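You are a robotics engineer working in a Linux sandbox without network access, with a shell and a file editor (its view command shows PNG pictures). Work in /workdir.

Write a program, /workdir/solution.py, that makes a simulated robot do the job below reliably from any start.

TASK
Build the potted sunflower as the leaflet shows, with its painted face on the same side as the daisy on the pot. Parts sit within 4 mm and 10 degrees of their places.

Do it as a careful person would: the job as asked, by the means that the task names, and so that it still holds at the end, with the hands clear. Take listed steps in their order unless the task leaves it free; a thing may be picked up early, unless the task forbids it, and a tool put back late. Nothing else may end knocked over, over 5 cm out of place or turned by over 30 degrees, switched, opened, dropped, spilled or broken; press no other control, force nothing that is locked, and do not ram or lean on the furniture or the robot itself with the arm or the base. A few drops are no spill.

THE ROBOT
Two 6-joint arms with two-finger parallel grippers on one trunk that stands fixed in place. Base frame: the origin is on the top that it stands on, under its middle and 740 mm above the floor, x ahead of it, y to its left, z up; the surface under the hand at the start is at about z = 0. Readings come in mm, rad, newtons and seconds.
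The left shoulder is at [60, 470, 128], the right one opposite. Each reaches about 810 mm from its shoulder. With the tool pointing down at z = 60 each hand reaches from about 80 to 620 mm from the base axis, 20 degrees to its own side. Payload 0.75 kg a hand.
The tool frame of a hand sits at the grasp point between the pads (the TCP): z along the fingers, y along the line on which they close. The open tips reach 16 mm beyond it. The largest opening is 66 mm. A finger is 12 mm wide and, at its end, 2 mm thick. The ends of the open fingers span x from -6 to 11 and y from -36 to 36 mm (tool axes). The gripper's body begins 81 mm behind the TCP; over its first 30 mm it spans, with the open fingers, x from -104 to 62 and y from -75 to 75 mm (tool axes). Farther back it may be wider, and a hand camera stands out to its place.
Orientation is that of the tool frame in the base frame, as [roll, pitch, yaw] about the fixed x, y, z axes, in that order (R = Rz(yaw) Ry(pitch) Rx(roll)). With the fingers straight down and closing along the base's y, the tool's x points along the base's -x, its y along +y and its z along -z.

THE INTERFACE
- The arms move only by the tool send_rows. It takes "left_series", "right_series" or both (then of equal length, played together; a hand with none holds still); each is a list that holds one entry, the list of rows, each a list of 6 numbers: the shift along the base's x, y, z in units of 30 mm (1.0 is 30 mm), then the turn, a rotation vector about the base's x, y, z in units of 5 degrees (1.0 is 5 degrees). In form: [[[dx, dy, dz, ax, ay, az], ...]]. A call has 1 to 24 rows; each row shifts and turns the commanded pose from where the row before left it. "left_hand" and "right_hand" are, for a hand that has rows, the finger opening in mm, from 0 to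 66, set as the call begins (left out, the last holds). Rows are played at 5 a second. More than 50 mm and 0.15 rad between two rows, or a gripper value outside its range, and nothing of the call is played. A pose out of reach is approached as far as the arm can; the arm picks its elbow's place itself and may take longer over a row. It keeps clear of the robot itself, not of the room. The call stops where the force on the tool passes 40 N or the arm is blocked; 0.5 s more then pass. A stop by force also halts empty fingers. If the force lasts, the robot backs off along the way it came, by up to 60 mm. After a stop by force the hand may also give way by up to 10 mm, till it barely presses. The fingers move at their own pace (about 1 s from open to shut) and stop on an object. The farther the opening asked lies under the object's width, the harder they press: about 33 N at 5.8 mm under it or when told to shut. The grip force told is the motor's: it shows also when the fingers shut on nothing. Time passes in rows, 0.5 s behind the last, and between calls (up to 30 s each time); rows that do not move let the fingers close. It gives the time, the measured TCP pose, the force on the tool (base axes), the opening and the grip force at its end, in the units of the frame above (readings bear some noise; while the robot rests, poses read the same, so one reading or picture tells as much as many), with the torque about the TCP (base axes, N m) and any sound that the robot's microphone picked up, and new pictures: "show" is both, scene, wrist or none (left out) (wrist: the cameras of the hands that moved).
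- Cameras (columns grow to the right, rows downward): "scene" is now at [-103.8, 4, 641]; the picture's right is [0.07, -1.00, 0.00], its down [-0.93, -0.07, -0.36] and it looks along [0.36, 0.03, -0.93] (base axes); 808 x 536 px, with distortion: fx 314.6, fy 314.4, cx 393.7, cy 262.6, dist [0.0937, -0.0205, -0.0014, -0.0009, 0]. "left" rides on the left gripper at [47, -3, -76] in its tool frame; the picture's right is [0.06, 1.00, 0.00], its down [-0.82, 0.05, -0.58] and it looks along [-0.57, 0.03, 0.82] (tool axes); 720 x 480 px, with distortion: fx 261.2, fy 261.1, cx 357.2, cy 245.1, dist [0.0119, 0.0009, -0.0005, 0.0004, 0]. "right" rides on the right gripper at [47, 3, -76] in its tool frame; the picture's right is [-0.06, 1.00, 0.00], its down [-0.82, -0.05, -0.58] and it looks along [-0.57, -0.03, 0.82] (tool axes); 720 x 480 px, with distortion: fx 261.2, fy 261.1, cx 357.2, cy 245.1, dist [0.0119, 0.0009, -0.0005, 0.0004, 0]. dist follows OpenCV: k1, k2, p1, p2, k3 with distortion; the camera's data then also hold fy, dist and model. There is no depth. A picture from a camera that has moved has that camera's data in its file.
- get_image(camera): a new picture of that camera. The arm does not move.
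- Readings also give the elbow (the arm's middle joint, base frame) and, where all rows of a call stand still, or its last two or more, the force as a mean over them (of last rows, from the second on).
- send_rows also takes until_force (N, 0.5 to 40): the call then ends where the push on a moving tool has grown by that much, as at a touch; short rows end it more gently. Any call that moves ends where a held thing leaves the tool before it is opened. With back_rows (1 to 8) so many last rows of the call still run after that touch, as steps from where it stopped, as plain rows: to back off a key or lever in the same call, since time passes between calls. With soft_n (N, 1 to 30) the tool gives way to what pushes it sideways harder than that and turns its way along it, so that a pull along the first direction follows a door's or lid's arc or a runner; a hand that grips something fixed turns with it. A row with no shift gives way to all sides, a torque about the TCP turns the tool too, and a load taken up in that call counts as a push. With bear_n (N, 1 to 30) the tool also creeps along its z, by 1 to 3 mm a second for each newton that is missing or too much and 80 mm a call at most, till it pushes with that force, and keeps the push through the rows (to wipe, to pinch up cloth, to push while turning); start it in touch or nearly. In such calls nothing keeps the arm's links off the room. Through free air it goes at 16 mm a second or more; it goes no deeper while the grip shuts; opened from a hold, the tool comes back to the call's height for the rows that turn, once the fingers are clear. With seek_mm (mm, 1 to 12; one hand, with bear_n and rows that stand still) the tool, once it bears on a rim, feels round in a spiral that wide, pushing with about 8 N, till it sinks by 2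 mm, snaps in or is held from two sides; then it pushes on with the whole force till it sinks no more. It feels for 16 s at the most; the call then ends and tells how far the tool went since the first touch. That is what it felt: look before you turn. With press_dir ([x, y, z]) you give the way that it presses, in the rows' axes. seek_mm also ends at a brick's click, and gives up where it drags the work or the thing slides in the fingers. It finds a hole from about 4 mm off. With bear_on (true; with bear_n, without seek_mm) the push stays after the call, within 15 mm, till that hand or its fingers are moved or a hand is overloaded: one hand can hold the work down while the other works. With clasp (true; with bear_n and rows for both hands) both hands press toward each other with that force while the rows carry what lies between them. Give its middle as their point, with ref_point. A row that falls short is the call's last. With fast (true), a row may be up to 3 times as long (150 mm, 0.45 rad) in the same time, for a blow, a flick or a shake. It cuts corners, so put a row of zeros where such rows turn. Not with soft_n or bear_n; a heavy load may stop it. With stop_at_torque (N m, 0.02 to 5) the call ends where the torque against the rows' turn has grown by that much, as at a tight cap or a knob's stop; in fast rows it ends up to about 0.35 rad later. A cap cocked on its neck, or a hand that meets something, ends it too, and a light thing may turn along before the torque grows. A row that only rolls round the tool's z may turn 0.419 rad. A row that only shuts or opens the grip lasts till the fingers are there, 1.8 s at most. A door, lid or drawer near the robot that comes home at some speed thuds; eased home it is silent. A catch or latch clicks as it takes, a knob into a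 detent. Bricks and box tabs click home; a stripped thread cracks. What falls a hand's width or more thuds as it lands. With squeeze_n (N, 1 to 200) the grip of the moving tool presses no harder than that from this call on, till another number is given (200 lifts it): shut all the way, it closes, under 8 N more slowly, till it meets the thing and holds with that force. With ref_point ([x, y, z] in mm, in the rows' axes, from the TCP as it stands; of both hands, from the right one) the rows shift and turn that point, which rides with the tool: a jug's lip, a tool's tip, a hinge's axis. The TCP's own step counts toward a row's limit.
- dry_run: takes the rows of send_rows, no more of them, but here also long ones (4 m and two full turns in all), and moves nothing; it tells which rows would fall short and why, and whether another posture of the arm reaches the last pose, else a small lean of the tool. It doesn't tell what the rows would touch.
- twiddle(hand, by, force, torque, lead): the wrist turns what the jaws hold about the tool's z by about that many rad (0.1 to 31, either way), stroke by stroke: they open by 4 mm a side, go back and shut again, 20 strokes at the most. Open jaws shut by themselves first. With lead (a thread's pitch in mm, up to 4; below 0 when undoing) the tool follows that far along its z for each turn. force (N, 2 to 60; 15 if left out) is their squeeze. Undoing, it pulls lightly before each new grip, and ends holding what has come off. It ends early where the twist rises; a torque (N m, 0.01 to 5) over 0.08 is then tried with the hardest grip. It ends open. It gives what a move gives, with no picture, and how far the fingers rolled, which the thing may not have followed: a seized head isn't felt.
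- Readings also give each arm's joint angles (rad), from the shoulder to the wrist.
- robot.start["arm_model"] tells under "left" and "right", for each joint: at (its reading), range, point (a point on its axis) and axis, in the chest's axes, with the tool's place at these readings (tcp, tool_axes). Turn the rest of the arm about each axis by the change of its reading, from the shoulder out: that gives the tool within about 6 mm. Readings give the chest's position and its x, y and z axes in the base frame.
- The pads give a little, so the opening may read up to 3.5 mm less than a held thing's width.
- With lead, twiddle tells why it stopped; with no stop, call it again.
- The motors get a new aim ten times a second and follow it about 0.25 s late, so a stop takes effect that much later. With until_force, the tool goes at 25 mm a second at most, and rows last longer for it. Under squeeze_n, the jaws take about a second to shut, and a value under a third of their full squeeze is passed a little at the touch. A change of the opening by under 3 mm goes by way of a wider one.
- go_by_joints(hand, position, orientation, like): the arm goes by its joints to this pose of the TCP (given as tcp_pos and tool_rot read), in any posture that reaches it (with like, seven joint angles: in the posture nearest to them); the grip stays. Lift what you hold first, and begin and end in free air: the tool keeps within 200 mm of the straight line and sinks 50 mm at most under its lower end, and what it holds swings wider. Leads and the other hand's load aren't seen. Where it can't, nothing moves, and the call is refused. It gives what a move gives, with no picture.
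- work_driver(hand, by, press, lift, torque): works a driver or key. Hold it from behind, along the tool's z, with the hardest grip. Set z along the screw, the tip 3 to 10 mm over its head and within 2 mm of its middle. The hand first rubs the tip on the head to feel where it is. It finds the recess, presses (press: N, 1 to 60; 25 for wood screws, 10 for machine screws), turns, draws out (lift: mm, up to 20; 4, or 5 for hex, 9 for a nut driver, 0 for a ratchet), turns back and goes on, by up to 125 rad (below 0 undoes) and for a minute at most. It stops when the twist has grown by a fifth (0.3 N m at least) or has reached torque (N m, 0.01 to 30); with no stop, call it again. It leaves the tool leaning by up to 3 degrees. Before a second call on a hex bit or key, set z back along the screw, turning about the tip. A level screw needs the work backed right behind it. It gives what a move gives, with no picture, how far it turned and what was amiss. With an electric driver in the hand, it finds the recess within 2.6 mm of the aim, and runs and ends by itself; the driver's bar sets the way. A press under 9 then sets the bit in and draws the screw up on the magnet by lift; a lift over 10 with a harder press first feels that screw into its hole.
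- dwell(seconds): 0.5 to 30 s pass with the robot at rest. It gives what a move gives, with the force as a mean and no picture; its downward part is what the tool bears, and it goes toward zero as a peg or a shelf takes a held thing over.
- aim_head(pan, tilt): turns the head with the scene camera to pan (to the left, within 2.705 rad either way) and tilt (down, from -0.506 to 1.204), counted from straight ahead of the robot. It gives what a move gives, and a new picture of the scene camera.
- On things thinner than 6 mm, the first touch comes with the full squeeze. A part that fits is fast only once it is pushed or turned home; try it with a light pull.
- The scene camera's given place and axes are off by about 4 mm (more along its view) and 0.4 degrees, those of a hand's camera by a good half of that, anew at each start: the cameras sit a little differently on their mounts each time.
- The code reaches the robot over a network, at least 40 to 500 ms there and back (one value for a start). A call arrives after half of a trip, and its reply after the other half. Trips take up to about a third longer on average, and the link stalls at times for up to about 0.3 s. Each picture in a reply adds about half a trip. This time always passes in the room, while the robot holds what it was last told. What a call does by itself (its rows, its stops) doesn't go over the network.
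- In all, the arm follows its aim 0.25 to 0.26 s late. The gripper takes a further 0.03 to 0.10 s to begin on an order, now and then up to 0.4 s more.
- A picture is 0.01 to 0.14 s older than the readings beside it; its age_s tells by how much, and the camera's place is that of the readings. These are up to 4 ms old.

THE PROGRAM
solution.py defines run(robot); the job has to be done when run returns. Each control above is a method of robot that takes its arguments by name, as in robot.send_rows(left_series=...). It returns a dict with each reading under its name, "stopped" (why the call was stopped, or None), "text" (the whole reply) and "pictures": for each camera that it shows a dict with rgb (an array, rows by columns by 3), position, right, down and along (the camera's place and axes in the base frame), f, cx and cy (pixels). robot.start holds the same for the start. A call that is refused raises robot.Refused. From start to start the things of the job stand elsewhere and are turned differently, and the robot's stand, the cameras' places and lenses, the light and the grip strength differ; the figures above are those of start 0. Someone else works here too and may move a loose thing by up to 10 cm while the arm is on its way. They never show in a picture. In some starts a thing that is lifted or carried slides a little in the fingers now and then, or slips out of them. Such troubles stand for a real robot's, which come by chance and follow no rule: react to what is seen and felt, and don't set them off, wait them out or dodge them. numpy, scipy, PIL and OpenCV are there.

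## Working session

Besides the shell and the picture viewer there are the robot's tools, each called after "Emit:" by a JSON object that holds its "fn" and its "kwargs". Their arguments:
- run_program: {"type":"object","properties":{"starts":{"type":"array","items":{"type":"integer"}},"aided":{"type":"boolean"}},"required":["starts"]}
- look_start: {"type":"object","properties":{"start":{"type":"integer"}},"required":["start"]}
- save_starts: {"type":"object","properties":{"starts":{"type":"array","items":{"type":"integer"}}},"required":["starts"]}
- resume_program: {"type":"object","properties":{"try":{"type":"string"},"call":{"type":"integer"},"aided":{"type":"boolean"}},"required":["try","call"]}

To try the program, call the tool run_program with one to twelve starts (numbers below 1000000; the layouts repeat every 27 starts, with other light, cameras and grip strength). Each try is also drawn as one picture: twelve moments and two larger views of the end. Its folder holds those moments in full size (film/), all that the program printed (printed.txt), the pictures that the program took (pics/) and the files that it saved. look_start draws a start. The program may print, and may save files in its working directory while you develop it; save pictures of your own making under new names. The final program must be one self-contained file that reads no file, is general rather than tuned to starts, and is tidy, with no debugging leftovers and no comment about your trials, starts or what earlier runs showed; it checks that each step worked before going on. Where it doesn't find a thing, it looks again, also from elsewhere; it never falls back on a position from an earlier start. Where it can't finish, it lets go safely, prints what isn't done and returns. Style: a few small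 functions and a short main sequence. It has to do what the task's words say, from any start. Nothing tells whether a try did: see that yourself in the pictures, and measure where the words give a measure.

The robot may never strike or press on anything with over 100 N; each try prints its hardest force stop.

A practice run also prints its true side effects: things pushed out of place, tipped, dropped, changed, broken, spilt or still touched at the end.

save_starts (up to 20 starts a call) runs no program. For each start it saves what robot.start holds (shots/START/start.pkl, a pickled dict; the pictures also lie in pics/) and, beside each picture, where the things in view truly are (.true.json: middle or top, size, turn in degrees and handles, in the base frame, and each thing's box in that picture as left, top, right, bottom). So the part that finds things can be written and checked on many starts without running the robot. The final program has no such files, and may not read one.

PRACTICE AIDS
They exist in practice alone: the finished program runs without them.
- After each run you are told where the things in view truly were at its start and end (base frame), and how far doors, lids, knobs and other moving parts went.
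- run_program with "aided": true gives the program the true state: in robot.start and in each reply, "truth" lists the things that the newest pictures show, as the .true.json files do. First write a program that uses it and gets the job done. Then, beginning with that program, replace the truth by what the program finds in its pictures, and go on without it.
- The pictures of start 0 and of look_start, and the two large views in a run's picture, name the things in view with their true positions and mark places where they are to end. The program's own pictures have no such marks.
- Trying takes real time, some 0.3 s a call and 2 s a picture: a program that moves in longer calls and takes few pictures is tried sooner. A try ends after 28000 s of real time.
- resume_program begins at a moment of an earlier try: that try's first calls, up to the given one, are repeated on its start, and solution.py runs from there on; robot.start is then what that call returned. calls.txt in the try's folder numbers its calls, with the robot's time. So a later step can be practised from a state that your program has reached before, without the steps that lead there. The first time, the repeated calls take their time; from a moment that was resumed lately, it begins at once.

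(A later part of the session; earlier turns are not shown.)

```bash
cd /workdir && cat src/d_arm.py src/e_plan.py
```

```text
# ---------------------------------------------------------------- the arms

def swing(about_z, about_y):
    cz, sz, cy, sy = math.cos(about_z), math.sin(about_z), math.cos(about_y), math.sin(about_y)
    return np.array([[cz * cy, -sz, cz * sy], [sz * cy, cz, sz * sy], [-sy, 0, cy]])


def span(a, b):
    """About how far the hand sweeps between two sets of joint angles."""
    return norm((a - b) * [550, 550, 400, 230, 230, 110], axis=-1)


class Arm:
    """One arm: its kinematics, the errors of its readings and its plain motions."""
    JOINTS = [0, 1, 3, 4, 5, 6]
    LOWEST = np.array([-2.2, -0.9, 0.5, -2.6, 0.3, -2.9])
    HIGHEST = np.array([2.2, 1.1, 2.85, 2.6, 2.1, 2.9])
    UPPER_ARM, FOREARM, HAND = np.array([59.55, 0, 300]), 300, 199.75

    def __init__(self, bench, side):
        start = bench.robot.start
        model = start["arm_model"][side]
        self.bench, self.side = bench, side
        self.shoulder = np.add(model["point"][1], start["chest position"])
        self.signs = np.where([1, 0, 0, 1, 0, 1], np.sign(model["axis"][0][2]), 1)
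        self.offsets, self.mount = Guess([1.2, 1.2, 1.2, 3, 3, 3]), Guess([0.3, 0.3, 0.3, 2.5, 2.5, 3.5])
        self.unknown, self.command = [self.offsets, self.mount], self.joints()
        self.barred = np.zeros((0, 6))      # joint angles beyond which the robot would not go

    def read(self, name, reading=None):
        return (reading or self.bench.reading)[f"{self.side}_{name}"]

    def joints(self, reading=None):
        return np.array(self.read("joint angles", reading))[self.JOINTS]

    def chain(self, joints):
        """The tool's pose, the joints' axes, and the elbow and wrist, for angles without errors."""
        waist, shoulder, elbow, twist, bend, roll = joints * self.signs
        upper, fore, tool = swing(waist, shoulder), swing(waist, shoulder + elbow), np.eye(4)
        hand, middle = fore @ swing(twist, bend), self.shoulder + upper @ self.UPPER_ARM
        wrist = middle + self.FOREARM * fore[:, 2]
        tool[:3, :3], tool[:3, 3] = hand @ swing(roll, 0), wrist + self.HAND * hand[:, 2]
        return tool, np.array([Z, upper[:, 1], upper[:, 1], fore[:, 2], hand[:, 1], hand[:, 2]]), middle, wrist

    def posture(self, joints):
        """The same, as it truly is when the motors read these angles."""
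        return self.chain(joints + np.radians(self.offsets.value))

    def true(self, joints):
        return self.posture(joints)[0]

    def amend(self, reading=None):
        """Turns a pose as it is read into the true one."""
        joints = self.joints(reading)
        return self.true(joints) @ inv(self.chain(joints)[0])

    def tool(self, reading=None):
        roll, pitch, yaw = self.read("tool_rot", reading)
        told = pose(np.degrees(roll) * X, self.read("tcp_pos", reading))
        told[:3, :3] = swing(yaw, pitch) @ told[:3, :3]
        return self.amend(reading) @ told

    def toward(self, goal, joints, now=None):
        """The change of the joints that takes the tool to a pose nearby."""
        tool, axes, elbow, wrist = self.posture(joints)
        levers = tool[:3, 3] - [self.shoulder, self.shoulder, elbow, wrist, wrist, wrist]
        slopes = np.c_[np.degrees(axes), np.cross(axes, levers)] * self.signs[:, None]
        return np.linalg.solve(slopes @ slopes.T + np.eye(6), slopes @ gap(goal, tool if now is None else now))

    def solve(self, goal):
        """The joint angles that bring the tool to a pose, or None."""
        x, y, z = reach = goal[:3, 3] - self.HAND * goal[:3, 2] - self.shoulder
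        upper, crook, far = norm(self.UPPER_ARM), math.atan2(self.UPPER_ARM[0], self.UPPER_ARM[2]), norm(reach)
        if not 100 < far < upper + self.FOREARM:
            return None
        waist, elbow = math.atan2(y, x), math.acos((far ** 2 - upper ** 2 - self.FOREARM ** 2) / (2 * upper * self.FOREARM))
        shoulder = math.atan2(math.hypot(x, y), z) - math.asin(self.FOREARM * math.sin(elbow) / far)
        hand = swing(waist, shoulder + elbow).T @ goal[:3, :3]
        joints = np.array([waist, shoulder - crook, elbow + crook, math.atan2(hand[1, 2], hand[0, 2]),
                           math.acos(np.clip(hand[2, 2], -1, 1)), math.atan2(hand[2, 1], -hand[2, 0])])
        joints = joints * self.signs - np.radians(self.offsets.value)
        return joints if np.all((joints > self.LOWEST) & (joints < self.HIGHEST)) else None

    def send(self, commands, opening=None):
        """Plays commanded joint angles, a row for each."""
        poses = [self.chain(joints)[0] for joints in [self.command, *commands]]
        rows = [(np.roll(gap(b, a), 3) / [30, 30, 30, 5, 5, 5]).tolist() for a, b in zip(poses, poses[1:])]
        grip = {} if opening is None else {self.side + "_hand": opening}
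        for index in range(0, len(rows), 24):
            self.bench.call("send_rows", **{self.side + "_series": [rows[index:index + 24]]}, **grip)
        self.command = commands[-1]

    def grip(self, opening):
        self.send([self.command] * 6, opening)

    def sweep(self, corners, pace=40):
        """Goes through these joint angles at so many mm a row; the command's lead over the joints fades on the way."""
        points = [self.joints()]
        for corner in corners:
            poses = [self.chain(joints)[0] for joints in np.linspace(points[-1], corner, 9)]
            steps = np.array([gap(b, a) for a, b in zip(poses, poses[1:])])
            rows = 8 * max(norm(steps[:, 3:], axis=1).max(), 5 * norm(steps[:, :3], axis=1).max()) / pace
            points += [*np.linspace(points[-1], corner, int(rows) + 2)[1:], corner]
        gone = np.cumsum(span(np.diff(points, axis=0), 0))
        self.send(points[1:] + np.outer(np.exp(-gone / 500), self.command - points[0]))

    def follow(self, corners):
        """The same, but it halts shortly before the end to take up how far the arm hangs behind."""
        before, last = [self.joints(), *corners][-2:]
        self.sweep([*corners[:-1], last + (before - last) * 90 / max(span(before, last), 180)])
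        self.sweep([last])

    def glide(self, goal, stride, resistance=9):
        """Goes straight to a pose in strides, making up for the lag; False if something holds it back."""
        last = self.tool()
        way, calm = gap(goal, last), np.array(self.read("force"))
        strides = int(max(norm(way[3:]), 3 * norm(way[:3])) / stride) + 1
        for _ in range(strides):
            ahead = pose(way[:3] / strides) @ last
            ahead[:3, 3] = last[:3, 3] + way[3:] / strides
            step = self.toward(ahead, self.joints(), last) + 0.5 * self.toward(last, self.joints(), self.tool())
            self.send([self.command + step])
            last = ahead
            behind, push = np.array([gap(last, self.tool())[3:], calm - self.read("force")]) @ way[3:]
            if behind > 2 * norm(way[3:]) and push > resistance * norm(way[3:]):
                return False
        return True

    def settle(self, goal, across=0.9, along=1.8):
        """Creeps up on a pose; the joints stick and slip, so it stops as soon as it is near enough."""
        for tries in range(10):
            miss = gap(goal, self.tool()) / (1 + tries / 10)
            if norm(miss[3:5]) < across and abs(miss[5]) < along and norm(miss[:3]) < 1:
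                return
            gain = np.clip(norm(miss[3:]) / 8, 0.45, 0.8)
            self.send([self.command + gain * self.toward(goal, self.joints(), self.tool())])


# ---------------------------------------------------------------- moving among the things

OPEN = 66
FINGER_SKIN, HAND_SKIN = skin(fingers(0)[2:], 4), skin(HAND, 10)
LIMB_SKIN = skin([(0, None, block(*[(-40, 40)] * 3, bevel=20))], 18)


class Bench:
    """The robot, and what is known of the things in front of it."""

    def __init__(self, robot):
        self.robot, self.reading, self.dice = robot, robot.start, np.random.default_rng(0)
        self.arms = self.left, self.right = Arm(self, "left"), Arm(self, "right")
        self.casts = {camera: cast_of(picture) for camera, picture in robot.start["pictures"].items()}
        self.things, self.built = {"robot": Thing(MAST + SHOULDERS, pose())}, []
        self.tried = []                        # the tool's poses in the grasps chosen so far
        self.walls = np.array([680, 595])      # the walls stand beyond these x and y
        self.head = loose(0.4, 4)              # how the head's camera lies off its reading
        self.steady = True                     # whether the pot is known to be where it was measured

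    def other(self, arm):
        return self.left if arm is self.right else self.right

    def load(self, arm):
        return [thing for thing in self.things.values() if thing.arm is arm]

    def call(self, control, **arguments):
        """Calls the robot and keeps its readings; a call that is cut short is trouble."""
        try:
            self.reading = getattr(self.robot, control)(**arguments)
        except self.robot.Refused as refusal:
            raise Trouble(f"a call was refused: {refusal}") from refusal
        if self.reading["stopped"] or "out of reach" in self.reading["text"]:
            for arm in self.arms:
                arm.command = arm.joints()
                if f"{arm.side} hand out of reach" in self.reading["text"]:
                    arm.barred = np.vstack([arm.barred, arm.joints()])
            raise Trouble(self.reading["stopped"] or "a pose was out of reach")

    def shot(self, camera, arm=None):
        return Shot(self.reading["pictures"][camera], self.reading, self.arms, arm, self.casts[camera])

    def shoot(self, *arms):
        """A picture from the camera of each of these hands."""
        self.call("send_rows", **{arm.side + "_series": [[[0] * 6]] for arm in arms}, show="wrist")
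        return [self.shot(arm.side, arm) for arm in arms]

    def overview(self):
        self.call("aim_head", pan=0.0, tilt=1.1)
        shot = self.shot("scene")
        shot.slack = self.head
        return shot


def nearer_arm(bench, thing):
    return bench.left if thing.centre()[1] > 0 else bench.right


def hand_points(bench, arm, opening=None, without=()):
    """Points of an arm's load, fingers and hand, in its tool frame."""
    apart = Y * (arm.read("grip_width") if opening is None else opening) / 2
    return np.vstack([moved(thing.local(), thing.points()) for thing in bench.load(arm) if thing not in without]
                     + [(FINGER_SKIN + apart) * [1, side, 1] for side in (-1, 1)] + [HAND_SKIN])


def bulk(bench, arm, joints):
    """Points of a whole arm at these joint angles."""
    tool, _, elbow, wrist = arm.posture(joints)
    limbs = np.vstack([np.linspace(arm.shoulder, elbow, 6), np.linspace(elbow, wrist, 6)])
    return np.vstack([moved(tool, hand_points(bench, arm))] + [LIMB_SKIN + limb for limb in limbs])


class Room:
    """What one arm has to keep clear of: the things, and the other arm where it is and where it is bound."""
    ALONG = np.linspace(0, 1, 8)[:, None]

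    def __init__(self, bench, arm, opening=None, without=(), bound=()):
        other, self.arm, self.walls = bench.other(arm), arm, bench.walls
        things = [thing for thing in bench.things.values() if not thing.arm and thing not in without]
        self.tree = cKDTree(np.vstack([moved(thing.pose(), thing.points()) for thing in things]
                                      + [bulk(bench, other, joints) for joints in [other.joints(), *bound]]),
                            leafsize=32, compact_nodes=False, balanced_tree=False)
        self.hand = hand_points(bench, arm, opening, without)
        self.body = np.arange(len(self.hand)) >= len(self.hand) - len(HAND_SKIN)
        self.cells, self.cell_of = np.unique(np.round(self.hand / 20) * 20, axis=0, return_inverse=True)

    def distances(self, points, limit):
        return np.minimum(self.tree.query(points, distance_upper_bound=limit)[0], points[:, 2] + 3)

    def clearance(self, joints, enough=20, fine=1.0):
        """The arm's least distance from anything, up to enough; that of the fingers and their load counts fine times."""
        tool, axes, elbow, wrist = self.arm.posture(joints)
        cells, (x, y, _), upper = moved(tool, self.cells), axes[1], elbow - self.arm.shoulder
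        near = (self.distances(cells, enough + 24) < enough + 24)[self.cell_of.ravel()]
        hand = self.distances(moved(tool, self.hand[near]), enough + 6)
        heel = elbow[1] + 0.2 * x * upper[2] + 38 * abs(y) + 12      # the back corner of the upper arm
        return min(np.where(self.body[near], hand - 6, hand * fine).min(initial=enough),
                   self.distances(elbow + self.ALONG * (wrist - elbow), enough + 48).min() - 48,
                   cdist(cells, elbow - self.ALONG * upper).min() - 65,
                   (self.walls - cells[:, :2]).min() - 10, 5 * (self.walls[1] - heel),
                   (wrist - self.arm.shoulder) @ [y, -x, 0] - 110,
                   span(self.arm.barred, joints).min(initial=np.inf) - 30)

    def way_out(self, tool):
        """The direction in which open fingers leave a part: upward if there is room, else back along themselves."""
        above, back = self.comfort(tool), -tool[:3, 2]
        return Z if above >= 8 or 0 < above >= self.comfort(tool, back) else back

    def rise(self, tool, way):
        """The first pose along a straight way at which the arm is well clear, else the clearest one that it reaches."""
        poses = [(gone, pose(shift=gone * way) @ tool) for gone in range(10, 160, 10)]
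        poses = itertools.takewhile(lambda each: self.arm.solve(each[1]) is not None, poses)
        best = best_of(((min(0.6 * gone, self.clearance(self.arm.solve(at)) + gone / 100), at) for gone, at in poses), 17.5)
        return best[1] if best else tool

    def comfort(self, tool, way=Z, headroom=36):
        """How much room the arm has, from things and from its joints' limits, on its way down to a pose."""
        room = 16
        for height in np.linspace(0, headroom, headroom // 12 + 1):
            joints = self.arm.solve(pose(shift=height * way) @ tool)
            if joints is None or room < 4:
                return -1
            room = min(room, self.clearance(joints, 16, 2.5), 3 + 80 * min(*joints - Arm.LOWEST, *Arm.HIGHEST - joints))
        return room


def route(bench, room, goal, margin, trials):
    """Joint angles that lead to the goal clear of everything, or None; ways are grown from both ends."""
    arm, ends = room.arm, np.array([room.arm.joints(), goal])
    tight, trees = [room.clearance(end, margin + 2) - 2 for end in ends], [[[end]] for end in ends]

    def clear(a, b):
        way = bench.dice.permutation(np.linspace(a, b, int(span(a, b) / 15) + 2))
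        return all(room.clearance(joints, margin) >= min(margin, *(tight + 0.15 * span(ends, joints))) for joints in way)

    for trial in range(trials):
        own, others = trees[trial % 2], trees[1 - trial % 2]
        way = own[bench.dice.integers(len(own))]
        if trial:
            tool, (up, back) = arm.true(way[-1]), bench.dice.uniform(-30, 110, 2).clip(0)
            via = way[-1] + arm.toward(lifted(tool @ pose(shift=-back * Z), up), way[-1])
            way = way + [np.clip(bench.dice.normal(via, min(0.2, 0.005 * trial)), Arm.LOWEST + 0.2, Arm.HIGHEST)]
            if not clear(*way[-2:]):
                continue
            own.append(way)
        for other in sorted(others, key=lambda other: span(other[-1], way[-1]))[:2]:
            if clear(way[-1], other[-1]):
                corners = other + way[::-1] if trial % 2 else way + other[::-1]
                for index in range(len(corners) - 2, 0, -1):
                    if clear(corners[index - 1], corners[index + 1]):
                        del corners[index]
                return corners[1:]
    return None


def travel(bench, arm, goal):
    """Takes the arm to these joint angles."""
    room = Room(bench, arm)
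    corners = goal is not None and (route(bench, room, goal, 20, 300) or route(bench, room, goal, 10, 500))
    if not corners:
        raise Trouble(f"the {arm.side} arm finds no clear way")
    arm.follow(corners)


def withdraw(bench, arm):
    """Lifts the hand straight out from among the things, gently at first if it holds something."""
    room, tool = Room(bench, arm), arm.tool()
    if bench.load(arm):
        top = room.rise(tool, Z)
        if not arm.glide(lifted(tool, min(28, gap(top, tool)[5])), 6, 22):
            raise Trouble(f"the {arm.side} hand is held down")
        arm.glide(top, 15, 22)
    else:
        arm.glide(Room(bench, arm, OPEN).rise(tool, room.way_out(tool)), 15, 22)
        arm.grip(OPEN)


def upright(heading, lean, point):
    """A tool pose with the fingers down, swung by the lean toward the heading."""
    return pose(heading * Z, point) @ pose((180 - lean) * Y)


def park(bench, arm):
    """Takes the arm out of the way and out of the head's view of the things."""
    goal = arm.solve(upright(0, 0, (310, np.sign(arm.shoulder[1]) * 440, 290)))
    if span(goal, arm.joints()) > 60:
        travel(bench, arm, goal)


def park_both(bench):
    for arm in sorted(bench.arms, key=lambda arm: len(bench.load(arm))):
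        park(bench, arm)


def look(bench, arm, point, distance, elevation, seen=(), margin=15, flat=None, rolled=0, bound=()):
    """Takes a picture of a point from about this distance and elevation, from another side than before.

    A flat thing is not to be seen edge-on, and the place has to be out of the way of where the other arm is bound.
    """
    room, staying, wishes, ways = Room(bench, arm), Room(bench, arm, bound=bound), [], 0
    sides = [shot.camera()[:2, 3] - point[:2] for shot in seen]
    for _ in range(700):
        heading, roll = bench.dice.uniform(-180, 180, 2)
        farther, steeper = abs(bench.dice.normal(0, 55)), bench.dice.normal(0, 14)
        ray = pose(heading * Z, point) @ pose((90 + elevation + steeper) * Y) @ pose(roll * Z, (0, 0, -distance - farther))
        apart = [abs((heading - np.degrees(np.arctan2(-y, -x)) + 180) % 360 - 180) for x, y in sides]
        cost = farther / 40 + abs(steeper) / 12 + abs(roll - rolled) / 120 - min([80] + [min(a, 200 - a) for a in apart]) / 20
        if flat:
            cost += max(0, 40 - abs((heading - yaw_of(flat.pose()) + 90) % 180 - 90)) / 5
        wishes.append((cost, ray))
    for _, ray in sorted(wishes, key=first):
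        joints = arm.solve(ray @ pose(20 * Y) @ pose(shift=-CAMERA))
        sight = np.linspace(ray[:3, 3], point, 12)[:7]
        if ways < 8 and joints is not None and staying.clearance(joints, margin) >= margin and room.distances(sight, 16).min() > 15:
            corners, ways = route(bench, room, joints, margin + 5, 80), ways + 1
            if corners:
                arm.follow(corners)
                return bench.shoot(arm)[0]
    raise Trouble(f"the {arm.side} hand finds no place to look from")
```

```bash
cd /workdir && cat src/f_find.py
```

```text
# ---------------------------------------------------------------- finding the things

def resting(shape, turn, level=4):
    """The pose of a shape that is turned over like this and lies on a level."""
    frame = pose(turn)
    return lifted(frame, level - min(moved(frame, corners)[:, 2].min() for _, _, corners in shape))


def lying(shape, turns, spacing):
    return [(resting(shape, turn), range(0, 360 if norm(turn) % 180 else 180, spacing)) for turn in turns]


KINDS = {   # name: shape, tint of its patch, and the poses and yaws in which it may stand or lie
    "leaflet": (LEAFLET, "clay", [(pose(), range(-126, -53, 3))]),
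    "pot": (POT, "clay", [(pose(), [0])]),
    "disc": (DISC, "yellow", [(pose(shift=70 * Z), range(-180, 0, 8))]),
    "leaf pair": (LEAVES, "green", lying(LEAVES, [REST, 24 * Y, 80 * X, 138 * X], 12)),
    "stem": (STEM, "green", [(resting(STEM, REST, 11), [0, 45])] + lying(STEM, [93 * X], 8)),
    "clip": (CLIP, "green", lying(CLIP, [REST, 71 * Y, 104 * X, 90 * Y, 180 * X], 20)),
}
ON_BENCH = [0.01, 0.01, 30, 8, 8, 0.01]      # spreads of a pose: three turns in degrees, then three shifts


def share(counts):
    """What part of the outline in view lies on edges."""
    total, matched = np.sum(counts, axis=0)
    return matched / max(total, 30)


def match(bench, shots, spreads, starts=8):
    """Fits things, each within its spread, to pictures; starts afresh while the worst one fits poorly."""
    sights, best = [(shot, thing) for shot in shots for thing in spreads], (-1, [])
    guesses = [thing.doubt(Guess(spread)) for thing, spread in spreads.items()]
    unknowns = guesses + [shot.slack for shot in shots]
    for _ in range(starts):
        counts = fit(sights, guesses, bench.things.values(), reaches=(12, 8, 6, 4, 3, 2, 2))
        shares = [share(counts[index::len(guesses)]) for index in range(len(guesses))]
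        best = max(best, (min(shares), [guess.value.copy() for guess in unknowns]), key=first)
        if min(shares) > 0.6:
            break
        guess = guesses[np.argmin(shares)]
        guess.value = bench.dice.normal(0, 1.5 * guess.spread)
    for guess, value in zip(unknowns, best[1]):
        guess.value = value * (best[0] > 0.45)
    return best[0]


def record(bench, name, thing):
    """Notes where a thing is, and with it the stand that it is still in."""
    bench.things[name], frame = thing, thing.pose()
    if name == "stem" and tilt_of(frame) < 10 and frame[2, 3] < 20:
        bench.things["board"] = Thing(BOARD, pose(((yaw_of(frame) + 45) % 90 - 45) * Z, frame[:3, 3] * [1, 1, 0]))
    if name == "disc" and abs(frame[2, 3] - 70) < 10:
        bench.things["holder"] = Thing(HOLDER, pose(yaw_of(frame) * Z, frame[:3, 3] * [1, 1, 0]))


def wide_views(bench, from_head):
    """Pictures of the bench, as many as are asked for: from the head and from the free hands."""
    if from_head:
        yield bench.overview()
    for x, y in ((150, -200), (150, 200), (150, 0), (0, -150), (0, 150), (330, -330), (330, 300)):
        arm = bench.left if y > 0 else bench.right
        if not bench.load(arm):
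            shot = look(bench, arm, np.array([x, y, 0.0]), 380, 75, margin=35)
            park(bench, arm)
            yield shot
    yield bench.overview()


def survey(bench, wanted, others=(), from_head=True):
    """Finds things roughly, and looks on from elsewhere till the wanted ones are among them."""
    missing = [name for name in KINDS if name in wanted or name in others]
    for shot in wide_views(bench, from_head):
        for name in list(missing):
            known = [thing for key, thing in bench.things.items() if key not in missing or key == "leaflet" != name]
            found = candidates(shot, *KINDS[name], known)
            if found and found[0][0] > 0.42:
                record(bench, name, Thing(KINDS[name][0], found[0][1]))
                missing.remove(name)
        if not set(wanted) & set(missing):
            return
    raise Trouble(f"not to be seen: {', '.join(missing)}")


def sight_fingers(bench, arm):
    """Fits the place of a hand's camera to the fingers that it sees; the best of several starts counts."""
    shot, fits = bench.shoot(arm)[0], []
    sights = [(shot, shot.hands[bench.arms.index(arm)])]
    for shift in 5 * np.vstack([np.eye(3), -np.eye(3)]):
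        arm.offsets.value, arm.mount.value = np.zeros(6), np.r_[REST, shift]
        fits.append((fit(sights, [arm.mount], reaches=(16, 10, 6, 4, 2))[0, 1], arm.mount.value))
    arm.mount.value = max(fits, key=first)[1]
    return sights


def circle_pot(bench, arm):
    """Looks at the pot from all round; returns what was sighted, with a first fit of the arm's errors."""
    pot, own, misses = bench.things["pot"], [], 0
    sights = sight_fingers(bench, arm) if arm.unknown else []
    for distance, elevation, rolled in ((260, 60, 0), (230, 40, 0), (210, 65, 70), (210, 30, -50),
                                        (150, 80, 0), (200, 30, 50), (190, 60, -90), (200, 25, 150)):
        shot = look(bench, arm, pot.centre() - 20 * Z, distance, elevation, own[-2:], 35 - 5 * min(len(own), 3), rolled=rolled)
        if aim(shot, pot, 70 if len(own) < 4 else 25, 3) > 0.4:
            own.append(shot)
            sights.append((shot, pot))
            fit(sights, arm.unknown, bench.things.values(), reaches=(8, 5, 3))
        elif (misses := misses + 1) > 1 or len(own) > 2:
            raise Trouble("the pot is not where it was seen")
    park(bench, arm)
    return sights


def daisy_turn(bench, shots):
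    """By how many degrees the daisy lies off the pot's -y; if the pictures show a plain wall, it is on the side they miss."""
    pot, turns = bench.things["pot"], np.arange(-180, 180, 2)
    outward = np.c_[np.sin(np.radians(turns)), -np.cos(np.radians(turns)), 0 * turns]
    wall = moved(pot.pose(), [outward * (38.7 + height / 6) + height * Z for height in (8, 53, *range(20, 44, 2))])
    normals, white, weight = (outward - Z / 6) @ pot.pose()[:3, :3].T, 0.1, 0.3
    for shot in shots:
        rays, pixels = shot.camera()[:3, 3] - wall, shot.pixels(wall)
        clay = sample(shot.tints["clay"], pixels)
        facing = np.maximum((rays * normals).sum(2) / norm(rays, axis=2) - 0.2, 0) * clay[0] * clay[1]
        facing *= sample(layers(shot, bench.things.values()), pixels, cv2.INTER_NEAREST) == POT[0][0]
        white, weight = white + (facing * (1 - clay))[2:].sum(0), weight + facing[2:].sum(0)
    profile = gaussian_filter1d(white / weight, 5, mode="wrap")
    best = np.argmax(profile)
    if profile[best] < np.roll(profile, -best)[25:-25].max() + 0.15:
        raise Trouble("the daisy is not to be seen")
    return turns[best]


def measure_pot(bench):
    """Finds the pot's pose and the daisy's side exactly, and any unknown errors of the arms; returns the sights."""
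    pot, sights = bench.things["pot"], circle_pot(bench, bench.left) + circle_pot(bench, bench.right)
    shots, errors = [shot for shot, thing in sights if thing is pot], bench.left.unknown + bench.right.unknown
    fit(sights, [pot.doubt(Guess(ON_BENCH))] + errors, bench.things.values(), reaches=(4, 3, 2))
    hole = Thing(POT[2:], pot.pose() @ pose(daisy_turn(bench, shots) * Z))
    fit([(shot, hole) for shot in shots], [hole.doubt(Guess([0.01, 0.01, 30, 0.01, 0.01, 0.01]))], bench.things.values(), reaches=[2] * 8)
    pot.doubt(Guess(ON_BENCH))
    pot.frame = hole.pose()
    counts = fit(sights, [pot.guess] + errors, bench.things.values(), reaches=(3, 2, 2, 2))
    if sum(share([count]) < 0.55 for count in counts) > 2 or aim(bench.overview(), pot, 8) < 0.3:
        raise Trouble("the pictures of the pot do not agree")
    return sights


def tie_arms(bench, sights):
    """Makes both arms agree about the stem as well, which fixes how each of them is turned about the pot."""
    pot, stem = bench.things["pot"], bench.things["stem"]
    marks = [(shot, stem) for shot, thing in sights if thing is pot]
    guesses = [pot.guess, stem.doubt(Guess([1, 1, 30, 8, 8, 3]))] + bench.left.unknown + bench.right.unknown
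    counts = fit(marks + sights, guesses, bench.things.values(), reaches=(12, 8, 6, 4, 3, 2))
    if min(map(share, np.array_split(counts[:len(marks)], 2))) < 0.5:
        fit(sights, guesses, bench.things.values(), reaches=(4, 3, 2))
    bench.left.unknown = bench.right.unknown = []
    aim(bench.overview(), pot, 8)


def find_wall(bench):
    """Finds the dark seam between the bench and the wall on the left."""
    shot, ys = bench.shoot(bench.left)[0], np.arange(560, 700)
    strip = np.array([[[x, y, 0] for y in ys] for x in range(200, 360, 5)])
    profile = np.median(sample(shot.tints["dark"], shot.pixels(strip)), axis=0)
    ridge = gaussian_filter1d(profile, 2) - gaussian_filter1d(profile, 12)
    if ridge.max() > 0.05:
        bench.walls[1] = ys[np.argmax(ridge)] - 5


def shows_face(shots, disc):
    """Whether the disc's -y side is the one with the yellow petals."""
    petals, votes = moved(disc.pose() @ pose(90 * X), lathe((30, 0), (36, 0), (42, 0))), 0
    for shot in shots:
        eye = moved(inv(disc.pose()), shot.camera()[:3, 3])
        votes -= eye[1] / norm(eye) * (sample(shot.tints["yellow"], shot.pixels(petals)[None]).mean() - 0.4)
    return votes > 0


def fits(shots, shape, frames, others):
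    """Fits a shape to pictures from each of these poses; yields the share of its outline that fits, and the thing."""
    for frame in frames:
        thing = Thing(shape, frame)
        guess = thing.doubt(Guess([15, 0.01 if shape is DISC else 15, 15, 10, 10, 10]))
        yield share(fit([(shot, thing) for shot in shots], [guess], others, reaches=(16, 12, 8, 6, 4, 3, 2, 2))), thing


def locate(bench, name):
    """Finds a part's pose exactly, from a few pictures of the nearer hand's camera."""
    shape, rough, shots = KINDS[name][0], bench.things[name], []
    arm = nearer_arm(bench, rough)
    park(bench, bench.other(arm))
    for elevation in (60, 40, 50):
        distance = 140 if shape is CLIP else 180
        shots.append(look(bench, arm, rough.centre(), distance, elevation, shots, flat=shape is DISC and rough))
        shots[-1].slack = loose(0.2, 0.8)
    del bench.things[name]
    others = list(bench.things.values())
    seen = (frame for shot in shots for _, frame in candidates(shot, *KINDS[name], others)[:3])
    _, thing = best_of(fits(shots, shape, itertools.chain([rough.pose()], seen), others), 0.8)
    turns = [pose(spin * Z) for spin in (0, 30, -30, 90)]
    if shape is STEM and tilt_of(thing.pose()) > 10:      # only the collar tells its two ends apart
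        turns.append(pose(180 * X, 2 * thing.middle))
    quality, thing = best_of(fits(shots, shape, [thing.pose() @ turn for turn in turns], others), 1)
    if quality < 0.55:
        raise Trouble(f"the {name} is not where it was seen")
    flip = 180 * (shape is DISC and not shows_face(shots, thing))
    record(bench, name, Thing(shape, thing.pose() @ pose(flip * Z)))
    return shots
```

```bash
cd /workdir && cat src/g_build.py
```

```text
# ---------------------------------------------------------------- building

Hold = collections.namedtuple("Hold", "point headings width back turns worth slant", defaults=[3, pose()])
Step = collections.namedtuple("Step", "name base entry seat rests holds")
QUARTERS, HALVES = np.outer((0, 180, 90, 270), Z), np.outer((0, 180), Z)
STEPS = [   # the part's height in its base's frame at entry and when seated, how it may be put down, gripped and turned
    Step("stem", "pot", 72, 37, [93 * X],
         [Hold(height * Z, (0, 90, 180, 270), 10, back, QUARTERS) for back in (0, 4) for height in (105, 135, 80, 20)]),
    Step("leaf pair", "stem", 150, 62, [REST, 25 * (X + Y), 25 * (X - Y), 80 * X, 138 * X],
         [Hold(11.5 * Z, headings, 24, back, HALVES) for headings in ((0, 180), (-30, 30, 150, 210)) for back in (0, 4)]
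         + [Hold((28 * side, 0, 13.4), (0, 180), 2.5, back, HALVES, 2, pose(-24 * side * Y) @ pose(90 * edge * X))
            for back in (3, 8) for side in (-1, 1) for edge in (-1, 1)]),
    Step("clip", "stem", 150, 134, [REST, 90 * Y, 104 * X, 180 * X],
         [Hold(30 * Z, (0, 180), 15.5, 0, HALVES), Hold(30 * Z, (90, 270), 39.4, 3, HALVES, 2),
          Hold(10 * Z, range(0, 360, 30), 25.8, 3, HALVES, 1.5)]),
    Step("disc", "clip", 101, 83, [REST],
         [Hold(REST, (0, 180), 1.2, 6, [REST]), Hold(REST, (0, 180), 1.2, 6, np.outer((6, -6, 20, -20, 40, -40), Y), 0.5)]),
]
IN_HAND = [1.5, 6, 4, 3, 0.6, 3]      # a held part slides and turns between the pads, but hardly any other way
LET_GO = [2, 2, 2, 4, 4, 3]
STANDING = [0.1, 0.1, 1.5, 4, 4, 0.6]
HOVER = 20                            # how high a part waits over its entry


def gape(width):
    """How far the fingers open around a part."""
    return min(max(width + 16, 28), OPEN)


def seat_of(bench, step):
    return bench.things[step.base].pose() @ pose(shift=step.seat * Z)


def on_plant(bench, name):
    return name in bench.things and norm((bench.things[name].centre() - bench.things["pot"].centre())[:2]) < 20


def in_hand(bench, name):
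    return name in bench.things and bench.things[name].arm is not None


def grasps(bench, step):
    """Yields ways to grip a part, the plainest first, each after a mark of up to 3 for the room that it leaves.

    A grasp that cannot seat the part gets under 0.5; it serves to put the part down in a better way.
    """
    thing, seat = bench.things[step.name], seat_of(bench, step)
    arms = sorted(bench.arms, key=lambda arm: norm(arm.shoulder - thing.centre()))
    for hold, arm in itertools.product(step.holds, arms):
        here, there = Room(bench, arm, gape(hold.width)), Room(bench, arm, gape(hold.width), [thing])
        tools = [pose(shift=hold.point) @ hold.slant @ upright(heading, lean, REST) @ pose(shift=-PAD - hold.back * Z)
                 for heading in hold.headings for lean in range(-150, 151, 5)]
        for tool in sorted(tools, key=lambda tool: (thing.pose() @ tool)[2, 2] + tool[2, 2]):
            taking = thing.pose() @ tool
            fresh = all(norm(gap(taking, tried)) > 25 for tried in bench.tried)
            picking = min(here.comfort(taking, here.way_out(taking)) // 4, 3) / (1 if fresh else 4)
            for turn in hold.turns if picking > 0 else []:
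                placing = there.comfort(seat @ pose(turn) @ tool, Z, step.entry - step.seat + HOVER + 12) // 4
                yield min(picking, hold.worth, placing) if placing > 0 else (picking - tool[2, 2]) / 10, arm, hold, tool, turn


def strokes(bench, arm, thing):
    """Yields where the closed fingers begin and end a clear stroke against a lying part, toward open ground first."""
    cloud, dice = moved(thing.pose(), thing.points()), bench.dice
    before, after, level = Room(bench, arm, 0), Room(bench, arm, 0, [thing]), cloud[:, 2].min() + 7
    around = after.tree.data[after.tree.data[:, 2] > level]
    for way in sorted(lathe((1, 0), sides=24), key=lambda way: -cdist(around, [thing.centre() + 30 * way]).min())[:12]:
        for heading, lean in dice.uniform((0, -40), (360, 40), (600, 2)):
            point = np.r_[dice.choice(cloud)[:2], level]
            tools = [upright(heading, lean, point + gone * way) @ pose(shift=-TIP) for gone in (-18, 0, 18, 36)]
            if all(after.comfort(tool, Z, 0) > 4 for tool in tools) and before.comfort(tools[0]) > 4:
                yield tools[0], tools[-1]


def shove(bench, thing):
    """Pushes a lying part out of a corner in which it cannot be gripped."""
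    arm = nearer_arm(bench, thing)
    stroke = thing.centre()[2] < 60 and next(strokes(bench, arm, thing), None)
    if stroke:
        travel(bench, arm, arm.solve(Room(bench, arm).rise(stroke[0], Z)))
        arm.grip(0)
        if arm.glide(stroke[0], 10):
            arm.glide(stroke[1], 10)
        withdraw(bench, arm)


def choose_grasp(bench, step):
    """The arm, hold and tool pose to take a part by; turns the part's frame to the way it is to be seated."""
    choice, thing = best_of(grasps(bench, step), 3), bench.things[step.name]
    if not choice:
        shove(bench, thing)
        raise Trouble(f"no grasp of the {step.name} leaves room")
    _, arm, hold, tool, turn = choice
    bench.things[step.name] = Thing(thing.shape, thing.pose() @ pose(-turn))
    bench.tried.append(thing.pose() @ tool)
    return arm, hold, pose(turn) @ tool


def pick(bench, step):
    """Takes a part up, and checks that it is in the hand."""
    park_both(bench)
    arm, hold, grasp = choose_grasp(bench, step)
    thing = bench.things[step.name]
    way = Room(bench, arm, gape(hold.width)).way_out(thing.pose() @ grasp)
    above = Room(bench, arm).rise(thing.pose() @ grasp, way)
    travel(bench, arm, arm.solve(above))
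    arm.settle(above, 2, 5)
    if match(bench, bench.shoot(arm), {thing: [1, 1, 2, 2, 2, 1]}, 3) < 0.35:
        raise Trouble(f"the {step.name} was moved")
    tool = thing.pose() @ grasp
    arm.grip(gape(hold.width))
    if not arm.glide(pose(shift=2 * way) @ tool, 12):
        raise Trouble(f"the fingers met something above the {step.name}")
    arm.settle(tool)
    arm.grip(0)
    if not hold.width - 4.5 < arm.read("grip_width") < hold.width + 2:
        arm.grip(gape(hold.width))
        raise Trouble(f"the fingers missed the {step.name}")
    frame = inv(arm.tool()) @ thing.pose()
    bench.things[step.name] = Thing(thing.shape, pose(shift=-moved(frame @ grasp, PAD)[1] * Y) @ frame, arm)
    withdraw(bench, arm)


def let_go(bench, name):
    """Loosens the grip first, so that the part comes to rest between the fingers, and then opens it."""
    thing = bench.things[name]
    bench.things[name], width = Thing(thing.shape, thing.pose()), thing.arm.read("grip_width")
    thing.arm.grip(min(width + 3.5, OPEN))
    thing.arm.grip(gape(width))


def prospect(bench, step, frame):
    """The mark of the best grasp that the held part would offer if it lay like this."""
    held, bench.things[step.name] = bench.things[step.name], Thing(KINDS[step.name][0], frame)
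    choice, bench.things[step.name] = best_of(grasps(bench, step), 3), held
    return choice[0] if choice else 0


def free_spots(bench, step, tip, shot):
    """Yields poses over a free, plain spot of the bench into which the hand can bring its part, tipped like this."""
    held, dice = bench.things[step.name], bench.dice
    room = Room(bench, held.arm)
    for turn in [*step.holds[0].turns] * 600:
        spot = np.r_[dice.uniform((60, -330), (330, 330)), 0]
        frame = pose(dice.uniform(0, 360) * Z, spot) @ resting(held.shape, tip, 12) @ pose(turn)
        around = sample(shot.tints["dark"], shot.pixels(spot + lathe((10, 0), (25, 0), (40, 0)))[None])
        if np.ptp(around) < 0.25 and room.comfort(frame @ inv(held.local())) > 12:
            yield frame


def set_down(bench, step):
    """Puts the held part where and how it offers the best new grasp, else on whatever is right below it."""
    held, shot = bench.things[step.name], bench.overview()
    frames = [frame for tip in step.rests for frame in itertools.islice(free_spots(bench, step, tip, shot), 8)]
    choice, arm = best_of(((prospect(bench, step, frame), frame) for frame in frames), 3), held.arm
    if choice:
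        travel(bench, arm, arm.solve(lifted(choice[1], 18) @ inv(held.local())))
    arm.glide(lifted(arm.tool(), -arm.tool()[2, 3]), 5, 6)
    let_go(bench, step.name)
    withdraw(bench, arm)


def sight_in(bench, name, base, shots):
    """Fits a part and a thing below it to these pictures, so that each is known relative to the other."""
    part = bench.things[name]
    for shot in shots:
        if shot.arm is not shots[-1].arm:      # the two arms never quite agree
            shot.slack.spread = loose(0.4, 3).spread
    spreads = {part: np.array(IN_HAND if part.arm else LET_GO, float), bench.things[base]: STANDING}
    if part.shape is DISC:
        spreads[part][1] = 0.01      # no turn about its own axis can be seen
    if match(bench, shots, spreads) < 0.45:
        raise Trouble(f"the {name} or the {base} is not where it should be")


def is_seated(bench, step, shots):
    """Whether these pictures show a part in its place; it cannot sit any lower than that.

    All the play in the plant adds up in the disc, so that is held against the pot.
    """
    if step.name == "disc":
        sight_in(bench, "disc", "pot", shots)
        restack(bench)
    else:
        sight_in(bench, step.name, step.base, shots)
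    misses = [inv(seat_of(bench, step) @ pose(turn)) @ bench.things[step.name].pose() for turn in step.holds[0].turns]
    miss = min(misses, key=lambda miss: norm(turn_of(miss)))
    return norm(miss[:2, 3]) < 3.5 and miss[2, 3] < 3.2 and tilt_of(miss) < 2.8 and abs(yaw_of(miss)) < 7


def place(bench, step):
    """Brings the held part over its base, lines it up under the other hand's eye and pushes it home."""
    held, base = bench.things[step.name], bench.things[step.base]
    arm, watcher, flat = held.arm, bench.other(held.arm), held.shape is DISC and held

    def tool_at(height):
        return base.pose() @ pose(shift=height * Z) @ inv(held.local())

    held.tries += not flat      # the disc cannot be put down on the bench, so its grasp is kept
    way = [arm.solve(tool_at(height)) for height in (step.entry + HOVER, step.entry, step.seat)]
    if held.tries > 2 or any(joints is None or Room(bench, arm, without=[held]).clearance(joints) < 2 for joints in way):
        set_down(bench, step)
        raise Trouble(f"another grasp of the {step.name} is needed")
    travel(bench, arm, way[0])
    arm.settle(tool_at(step.entry + HOVER - 3), 2, 4)
    mouth, shots = moved(base.pose(), (step.entry - 60 * bool(flat)) * Z), []
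    for bound in ([], way):
        shots.append(look(bench, watcher, mouth, 150, 30 if step.base == "pot" else 10, shots, 12, flat, bound=bound))
    sight_in(bench, step.name, step.base, shots + bench.shoot(arm))
    for _ in range(3):
        arm.glide(tool_at(step.entry + 5), 8)
        arm.settle(tool_at(step.entry + 4), 0.7, 2)
        sight_in(bench, step.name, step.base, shots + bench.shoot(watcher, arm))
        arm.settle(tool_at(step.entry + 3), 0.45, 2)
        arm.glide(tool_at(step.entry - 12), 2, 7)
        if gap(tool_at(step.entry), arm.tool())[5] > 4:
            break
    else:
        raise Trouble(f"the {step.name} does not go in")
    arm.glide(tool_at(step.seat + 5), 7, 10)
    arm.glide(tool_at(step.seat - 3), 2, 7)
    let_go(bench, step.name)
    if flat:
        stand_up(bench, held, seat_of(bench, step))
    withdraw(bench, arm)


def lean_of(bench, seat):
    """By how many degrees the disc leans in its slot, as both hands see it."""
    slot, others = pose(shift=-50 * Z), [thing for thing in bench.things.values() if thing.shape is not DISC]
    frames = [seat @ slot @ pose(lean * X) @ inv(slot) for lean in (0, 2, -2, 4, -4)]
    quality, disc = best_of(fits(bench.shoot(*bench.arms), DISC, frames, others), 0.9)
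    return abs(turn_of(inv(seat) @ disc.pose())[0]) * (quality > 0.45)


def stand_up(bench, held, seat):
    """The disc may tip over in the play of its slot; it is gripped upright and let go again till it stays so."""
    for _ in range(8):
        if lean_of(bench, seat) < 2:
            return
        held.arm.settle(seat @ inv(held.local()), 0.7, 2)
        bench.things["disc"] = held
        held.arm.grip(0)
        let_go(bench, "disc")


def restack(bench):
    for step in STEPS[:len(bench.built)]:
        bench.things[step.name] = Thing(KINDS[step.name][0], seat_of(bench, step))


def follow_pot(bench):
    """Checks that the pot is still in its place; if it is not, finds it and the plant on it anew."""
    pot, shot = bench.things["pot"], bench.overview()
    score, shift = slide(shot, pot, layers(shot, bench.things.values()), 70)
    if score > 0.3 and norm(shift) < 3.5 and bench.steady:
        return
    bench.steady = False
    if score > 0.3:
        spot = shot.ground(shot.pixels(pot.centre()) + shift, pot.centre()[2])[0]
        bench.things["pot"] = Thing(POT, pose(shift=spot - pot.centre()) @ pot.pose())
    else:
        survey(bench, ["pot"], from_head=False)
    restack(bench)
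    measure_pot(bench)
    restack(bench)
    bench.steady = True


def add(bench, step):
    """Gets one part onto the plant."""
    park_both(bench)
    follow_pot(bench)
    astray = [name for name in KINDS if name != "pot" and not on_plant(bench, name) and not in_hand(bench, name)]
    survey(bench, {step.name} & set(astray), astray, from_head=step.name in bench.things)
    if not in_hand(bench, step.name):
        shots = locate(bench, step.name)
        if on_plant(bench, step.name) and is_seated(bench, step, shots):
            return
        pick(bench, step)
    place(bench, step)
    if not is_seated(bench, step, locate(bench, "disc") if step.name == "disc" else bench.shoot(*bench.arms)):
        raise Trouble(f"the {step.name} does not sit right")


def prepare(bench):
    """Finds everything and calibrates both arms."""
    survey(bench, [], ["leaflet"])
    park_both(bench)
    survey(bench, KINDS)
    sights = measure_pot(bench)
    survey(bench, ["stem"])
    tie_arms(bench, sights)
    find_wall(bench)


def clear_up(bench):
    for step in STEPS:
        if in_hand(bench, step.name):
            set_down(bench, step)
    park_both(bench)


def still_held(bench, thing):
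    """The opening tells whether a part is between the fingers; for a thin one it takes a picture."""
    return thing.arm.read("grip_width") > 3 or match(bench, bench.shoot(thing.arm), {thing: [1, 0.01, 3, 1, 1, 1]}, 1) > 0.4


def recover(bench):
    """Notes a part that has left the fingers, and gets both hands out from among the things."""
    for name, thing in bench.things.items():
        if thing.arm and not still_held(bench, thing):
            bench.things[name] = Thing(thing.shape, thing.pose())
    for arm in bench.arms:
        if arm.read("grip_width") < OPEN - 5:
            withdraw(bench, arm)


def persist(bench, job, *arguments):
    """Does a job, trying again after any trouble; tells whether it got done."""
    for _ in range(8):
        try:
            recover(bench)
            job(bench, *arguments)
            return True
        except (Trouble, ValueError, cv2.error) as trouble:
            print(trouble)
    return False


def run(robot):
    bench = Bench(robot)
    if persist(bench, prepare):
        for step in STEPS:
            if not persist(bench, add, step):
                break
            bench.built.append(step.name)
            restack(bench)
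    persist(bench, clear_up)
    left_over = [step.name for step in STEPS[len(bench.built):]]
    print(f"not built in: {', '.join(left_over)}" if left_over else "the sunflower is built")
```

```bash
cd /workdir && cat dev/harness.py dev/drop.py; cat tools/brief.sh tools/brief2.sh tmp/ends.py
```

```text
# ======== development harness (not part of the final program)
import re, pickle, sys, time, traceback
np.set_printoptions(precision=1, suppress=True, linewidth=220)
TXT=open('log.txt','w'); REPLIES=[]; STATE={'n':0,'fits':0,'truth':{}, 'calls':0}
NAMES={'pot':'daisy pot','stem':'square stem','leaf pair':'leaf pair','clip':'disc clip','disc':'sunflower disc','leaflet':'sunflower leaflet'}
def say(*a): print(f"[{STATE['calls']} {STATE.get('t',0):.0f}s]",*a,file=TXT,flush=True)
def name_of(t): return next((k for k,v in KINDS.items() if v[0] is t.shape),'hand')
def overlay(shot,things,others=(),size=330,label=''):
    mask=layers(shot,list(things)+list(others)); pts=[]
    for t in things:
        for tint,p,px,n in outline(shot,t,mask):
            o,th=find_edges(shot,tint,px,n,2); pts+=list(zip(px,th&(abs(o)<1.2)))
    a=np.array([p for p,_ in pts]) if pts else np.array([[0,0],[720,480]]); c=(a.min(0)+a.max(0))/2; r=(a.max(0)-a.min(0)).max()/2+12
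    sc=size/2/r; M=np.array([[sc,0,-(c[0]-r)*sc],[0,sc,-(c[1]-r)*sc]])
    im=cv2.warpAffine(np.ascontiguousarray(shot.lens['rgb'][...,::-1]),M,(size,size),flags=cv2.INTER_CUBIC)
    for p,ok in pts: cv2.circle(im,tuple(np.int32((M[:,:2]@p+M[:,2])*8)),7,(255,0,0) if ok else (0,0,255),-1,cv2.LINE_AA,3)
    cv2.putText(im,label,(3,14),0,.45,(255,0,255),1)
    return im
def draw(sights,others,tag):
    shots=list(dict.fromkeys(s for s,_ in sights)); ims=[overlay(s,[t for q,t in sights if q is s],others,label=f"{tag} {s.arm.side if s.arm else ''}") for s in shots]
    cols=min(6,len(ims)); ims+=[ims[0]*0]*(-len(ims)%cols)
    cv2.imwrite(f"fit_{STATE['calls']:04d}_{STATE['fits']:03d}_{tag}.jpg",np.vstack([np.hstack(ims[i:i+cols]) for i in range(0,len(ims),cols)]))
_fit=fit
def fit(sights,guesses,others=(),**kw):
    c=_fit(sights,guesses,others,**kw); who=sys._getframe(1).f_code.co_name; who='best_fit' if who=='fits' else who; who=sys._getframe(2).f_code.co_name if who in('match',) else who; STATE['fits']+=1
    if who not in('circle_pot','sight_fingers'):
        say('fit',who,[name_of(t) for _,t in sights[:2]],' '.join(f'{b}/{a}' for a,b in c),*[g.value for g in guesses]); draw(sights,others,who)
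    return c
def traced(f):
    def g(*a,**k):
        t=time.process_time()
        try: r=f(*a,**k)
        except Exception as e: say('!!',f.__name__,repr(e)); raise
        note=''
        if f.__name__ in('survey','locate','measure_pot','tie_arms','pick','sight_in','let_go'):
            for n,th in a[0].things.items():
                T=STATE['truth'].get(NAMES.get(n))
                if T and (f.__name__=='survey' or (n in('pot','stem') and f.__name__ in('measure_pot','tie_arms')) or n in [getattr(x,k,x) for x in a[1:] if not isinstance(x,list) for k in ('name','base')]):
                    pts=np.vstack([c for _,_,c in th.shape]); mid=moved(th.pose(),(pts.min(0)+pts.max(0))/2)
                    note+=f" {n}{mid-T['centre']}y{(yaw_of(th.pose())-T['yaw']+180)%360-180:.1f}t{tilt_of(th.pose()):.1f}/{T['tilt']}"
        if f.__name__=='choose_grasp': note=f'{r[0].side} width {r[1].width} back {r[1].back} worth {r[1].worth} lean {tilt_of(r[2]@pose(180*X)):.0f}'
        if f.__name__=='find_wall': note=a[0].walls
        if f.__name__=='is_seated': m=inv(seat_of(a[0],a[1]))@a[0].things[a[1].name].pose(); note=f'{r} {m[:3,3]} {turn_of(m)}'
        if f.__name__ in('shows_face','still_held'): note=r
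        if f.__name__ in('daisy_turn','way_out'): note=r
        say(f.__name__,[getattr(x,'name',x) for x in a[1:2] if hasattr(x,'name') or isinstance(x,str)],f'{time.process_time()-t:.1f}s',note); return r
    return g
for _n in ('survey','locate','measure_pot','pick','place','sight_in','let_go','choose_grasp','daisy_turn','find_wall','tie_arms','is_seated','shows_face','set_down','shove','recover','add','prepare','follow_pot','still_held','clear_up'): globals()[_n]=traced(globals()[_n])
def watched(f):
    def g(self,goal,*a,**k):
        STATE['goal']=goal; STATE['arm']=self; n=STATE['calls']; STATE['rows']=[]; r=f(self,goal,*a,**k); STATE['arm']=None
        say(' ',f.__name__,self.side,a,'->',r,STATE['calls']-n,'calls, miss',gap(self.tool(),goal),'w',self.read('grip_width'))
        if f.__name__=='glide' and a[0]<8: say('     ',' '.join(STATE['rows']))
        return r
    return g
Arm.glide=watched(Arm.glide); Arm.settle=watched(Arm.settle)
_send=Arm.send
def send(self,commands,*a,**k):
    _send(self,commands,*a,**k)
    if STATE.get('arm') is self: e=gap(self.tool(),STATE['goal']); STATE['rows'].append(f"({e[3]:.1f} {e[4]:.1f} {e[5]:.1f} F{self.read('force')[2]:.0f})")
    d=gap(self.chain(self.joints())[0],self.chain(self.command)[0])
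    if norm(d[3:])>22 or norm(d[:3])>4: say('   LAG',self.side,d,self.joints()*100)
Arm.send=send
class Spy:
    def __init__(s,robot): s.robot=robot; s.start=robot.start; s.Refused=robot.Refused; s.note(robot.start)
    def note(s,r):
        REPLIES.append(r); STATE['t']=r.get('t',0)
        for t in r.get('truth') or []:
            o=STATE['truth'].get(t['name'])
            if o and (norm(np.subtract(o['centre'],t['centre']))>2.5 or abs((o['yaw']-t['yaw']+180)%360-180)>2.5 or abs(o['tilt']-t['tilt'])>2.5): say('   TRUTH',t['name'],o['centre'],o['yaw'],o['tilt'],'->',t['centre'],t['yaw'],t['tilt'])
            STATE['truth'][t['name']]=t
        for line in r.get('text','').split('\n'):
            if not re.match(r'(t:|left_|right_|chest|head pan|left joints|right joints|stops so far|hardest press|stopped)',line): say('TEXT',line)
        if r.get('stopped'): say('STOPPED',r['stopped'])
    def __getattr__(s,n):
        def call(**k):
            r=getattr(s.robot,n)(**k); STATE['calls']+=1; s.note(r); return r
        return call
_run=run
def run(robot):
    try: _run(Spy(robot))
    except Exception: say(traceback.format_exc()); print(traceback.format_exc()[-700:])
    finally: pickle.dump(REPLIES,open('log.pkl','wb')); print('t',STATE['t'],'calls',STATE['calls'],'cpu',round(time.process_time()))
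# experiment: injected drops
DROPS={'todo':None,'armed':False}
_place=place
def place(bench,step):
    if DROPS['todo'] is None:
        k=int(abs(bench.robot.start['left_tcp_pos'][0])*10)%3; DROPS['todo']={'leaf pair','clip'}|({'stem'} if k==0 else set())
    if step.name in DROPS['todo']: DROPS['todo'].remove(step.name); DROPS['armed']=True
    _place(bench,step)
_send2=Arm.send
def send2(self,commands,*a,**k):
    if DROPS['armed'] and len(commands)>6:
        DROPS['armed']=False; n=min(len(commands),int(np.random.default_rng(STATE['calls']).integers(4,10)))
        _send2(self,commands[:n]); _send2(self,[self.command]*6,min(66,self.read('grip_width')+36)); _send2(self,[self.command]*8,0); say('VARIANT dropped'); raise Trouble('injected drop')
    _send2(self,commands,*a,**k)
Arm.send=send2
def _run(robot):
    bench=Bench(robot)
    if persist(bench,prepare):
        for step in STEPS[:3]:
            if not persist(bench,add,step):
                say('VARIANT failed',step.name); persist(bench,clear_up)
                if step.name=='stem': break
            bench.built.append(step.name); restack(bench)
    persist(bench,clear_up)
#!/bin/bash
for d in "$@"; do echo "== $d"; grep -E "!!|TEXT|STOPPED|LAG|is_seated \[|tie_arms \[|VARIANT|choose_grasp|still_held|measure_pot \[|locate \[|set_down|Traceback|Error" $d/log.txt | grep -v "fit \|!! add\|!! prepare" | cut -c1-${W:-200}; done
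#!/bin/bash
# like brief, with the truth just before each line
for d in "$@"; do echo "== $d"; python3 - $d <<'PY'
import sys,re,os
last=[]
for l in open(sys.argv[1]+'/log.txt'):
    if 'TRUTH' in l:
        m=re.search(r'TRUTH (.*?) \[.*-> (.*)',l); last=[x for x in last if x[0]!=m[1]]+[(m[1],m[2].replace('.0','').replace(',',''))]; continue
    if re.search(r'!!|TEXT|STOPPED|LAG|is_seated \[|VARIANT|choose_grasp|still_held|locate \[|set_down|shove|let_go|Traceback|Error| pick \[',l) and not re.search(r'fit |!! add|!! prepare',l):
        print(l.strip()[:int(os.environ.get('W',130))], *[f'<{a} {b}>' for a,b in last]); last=[]
PY
done
import pickle,sys
for d in sys.argv[1:]:
    R=pickle.load(open(d+'/log.pkl','rb')); last={}
    for r in R:
        for t in r.get('truth') or []: last[t['name']]=t
    print(d)
    for n,t in last.items():
        if n in('daisy pot','square stem','leaf pair','disc clip','sunflower disc'): print('  ',n,t['centre'],t['yaw'],t['tilt'],{k:v for k,v in t.items() if k not in('name','centre','yaw','tilt','box','boxes')})
```

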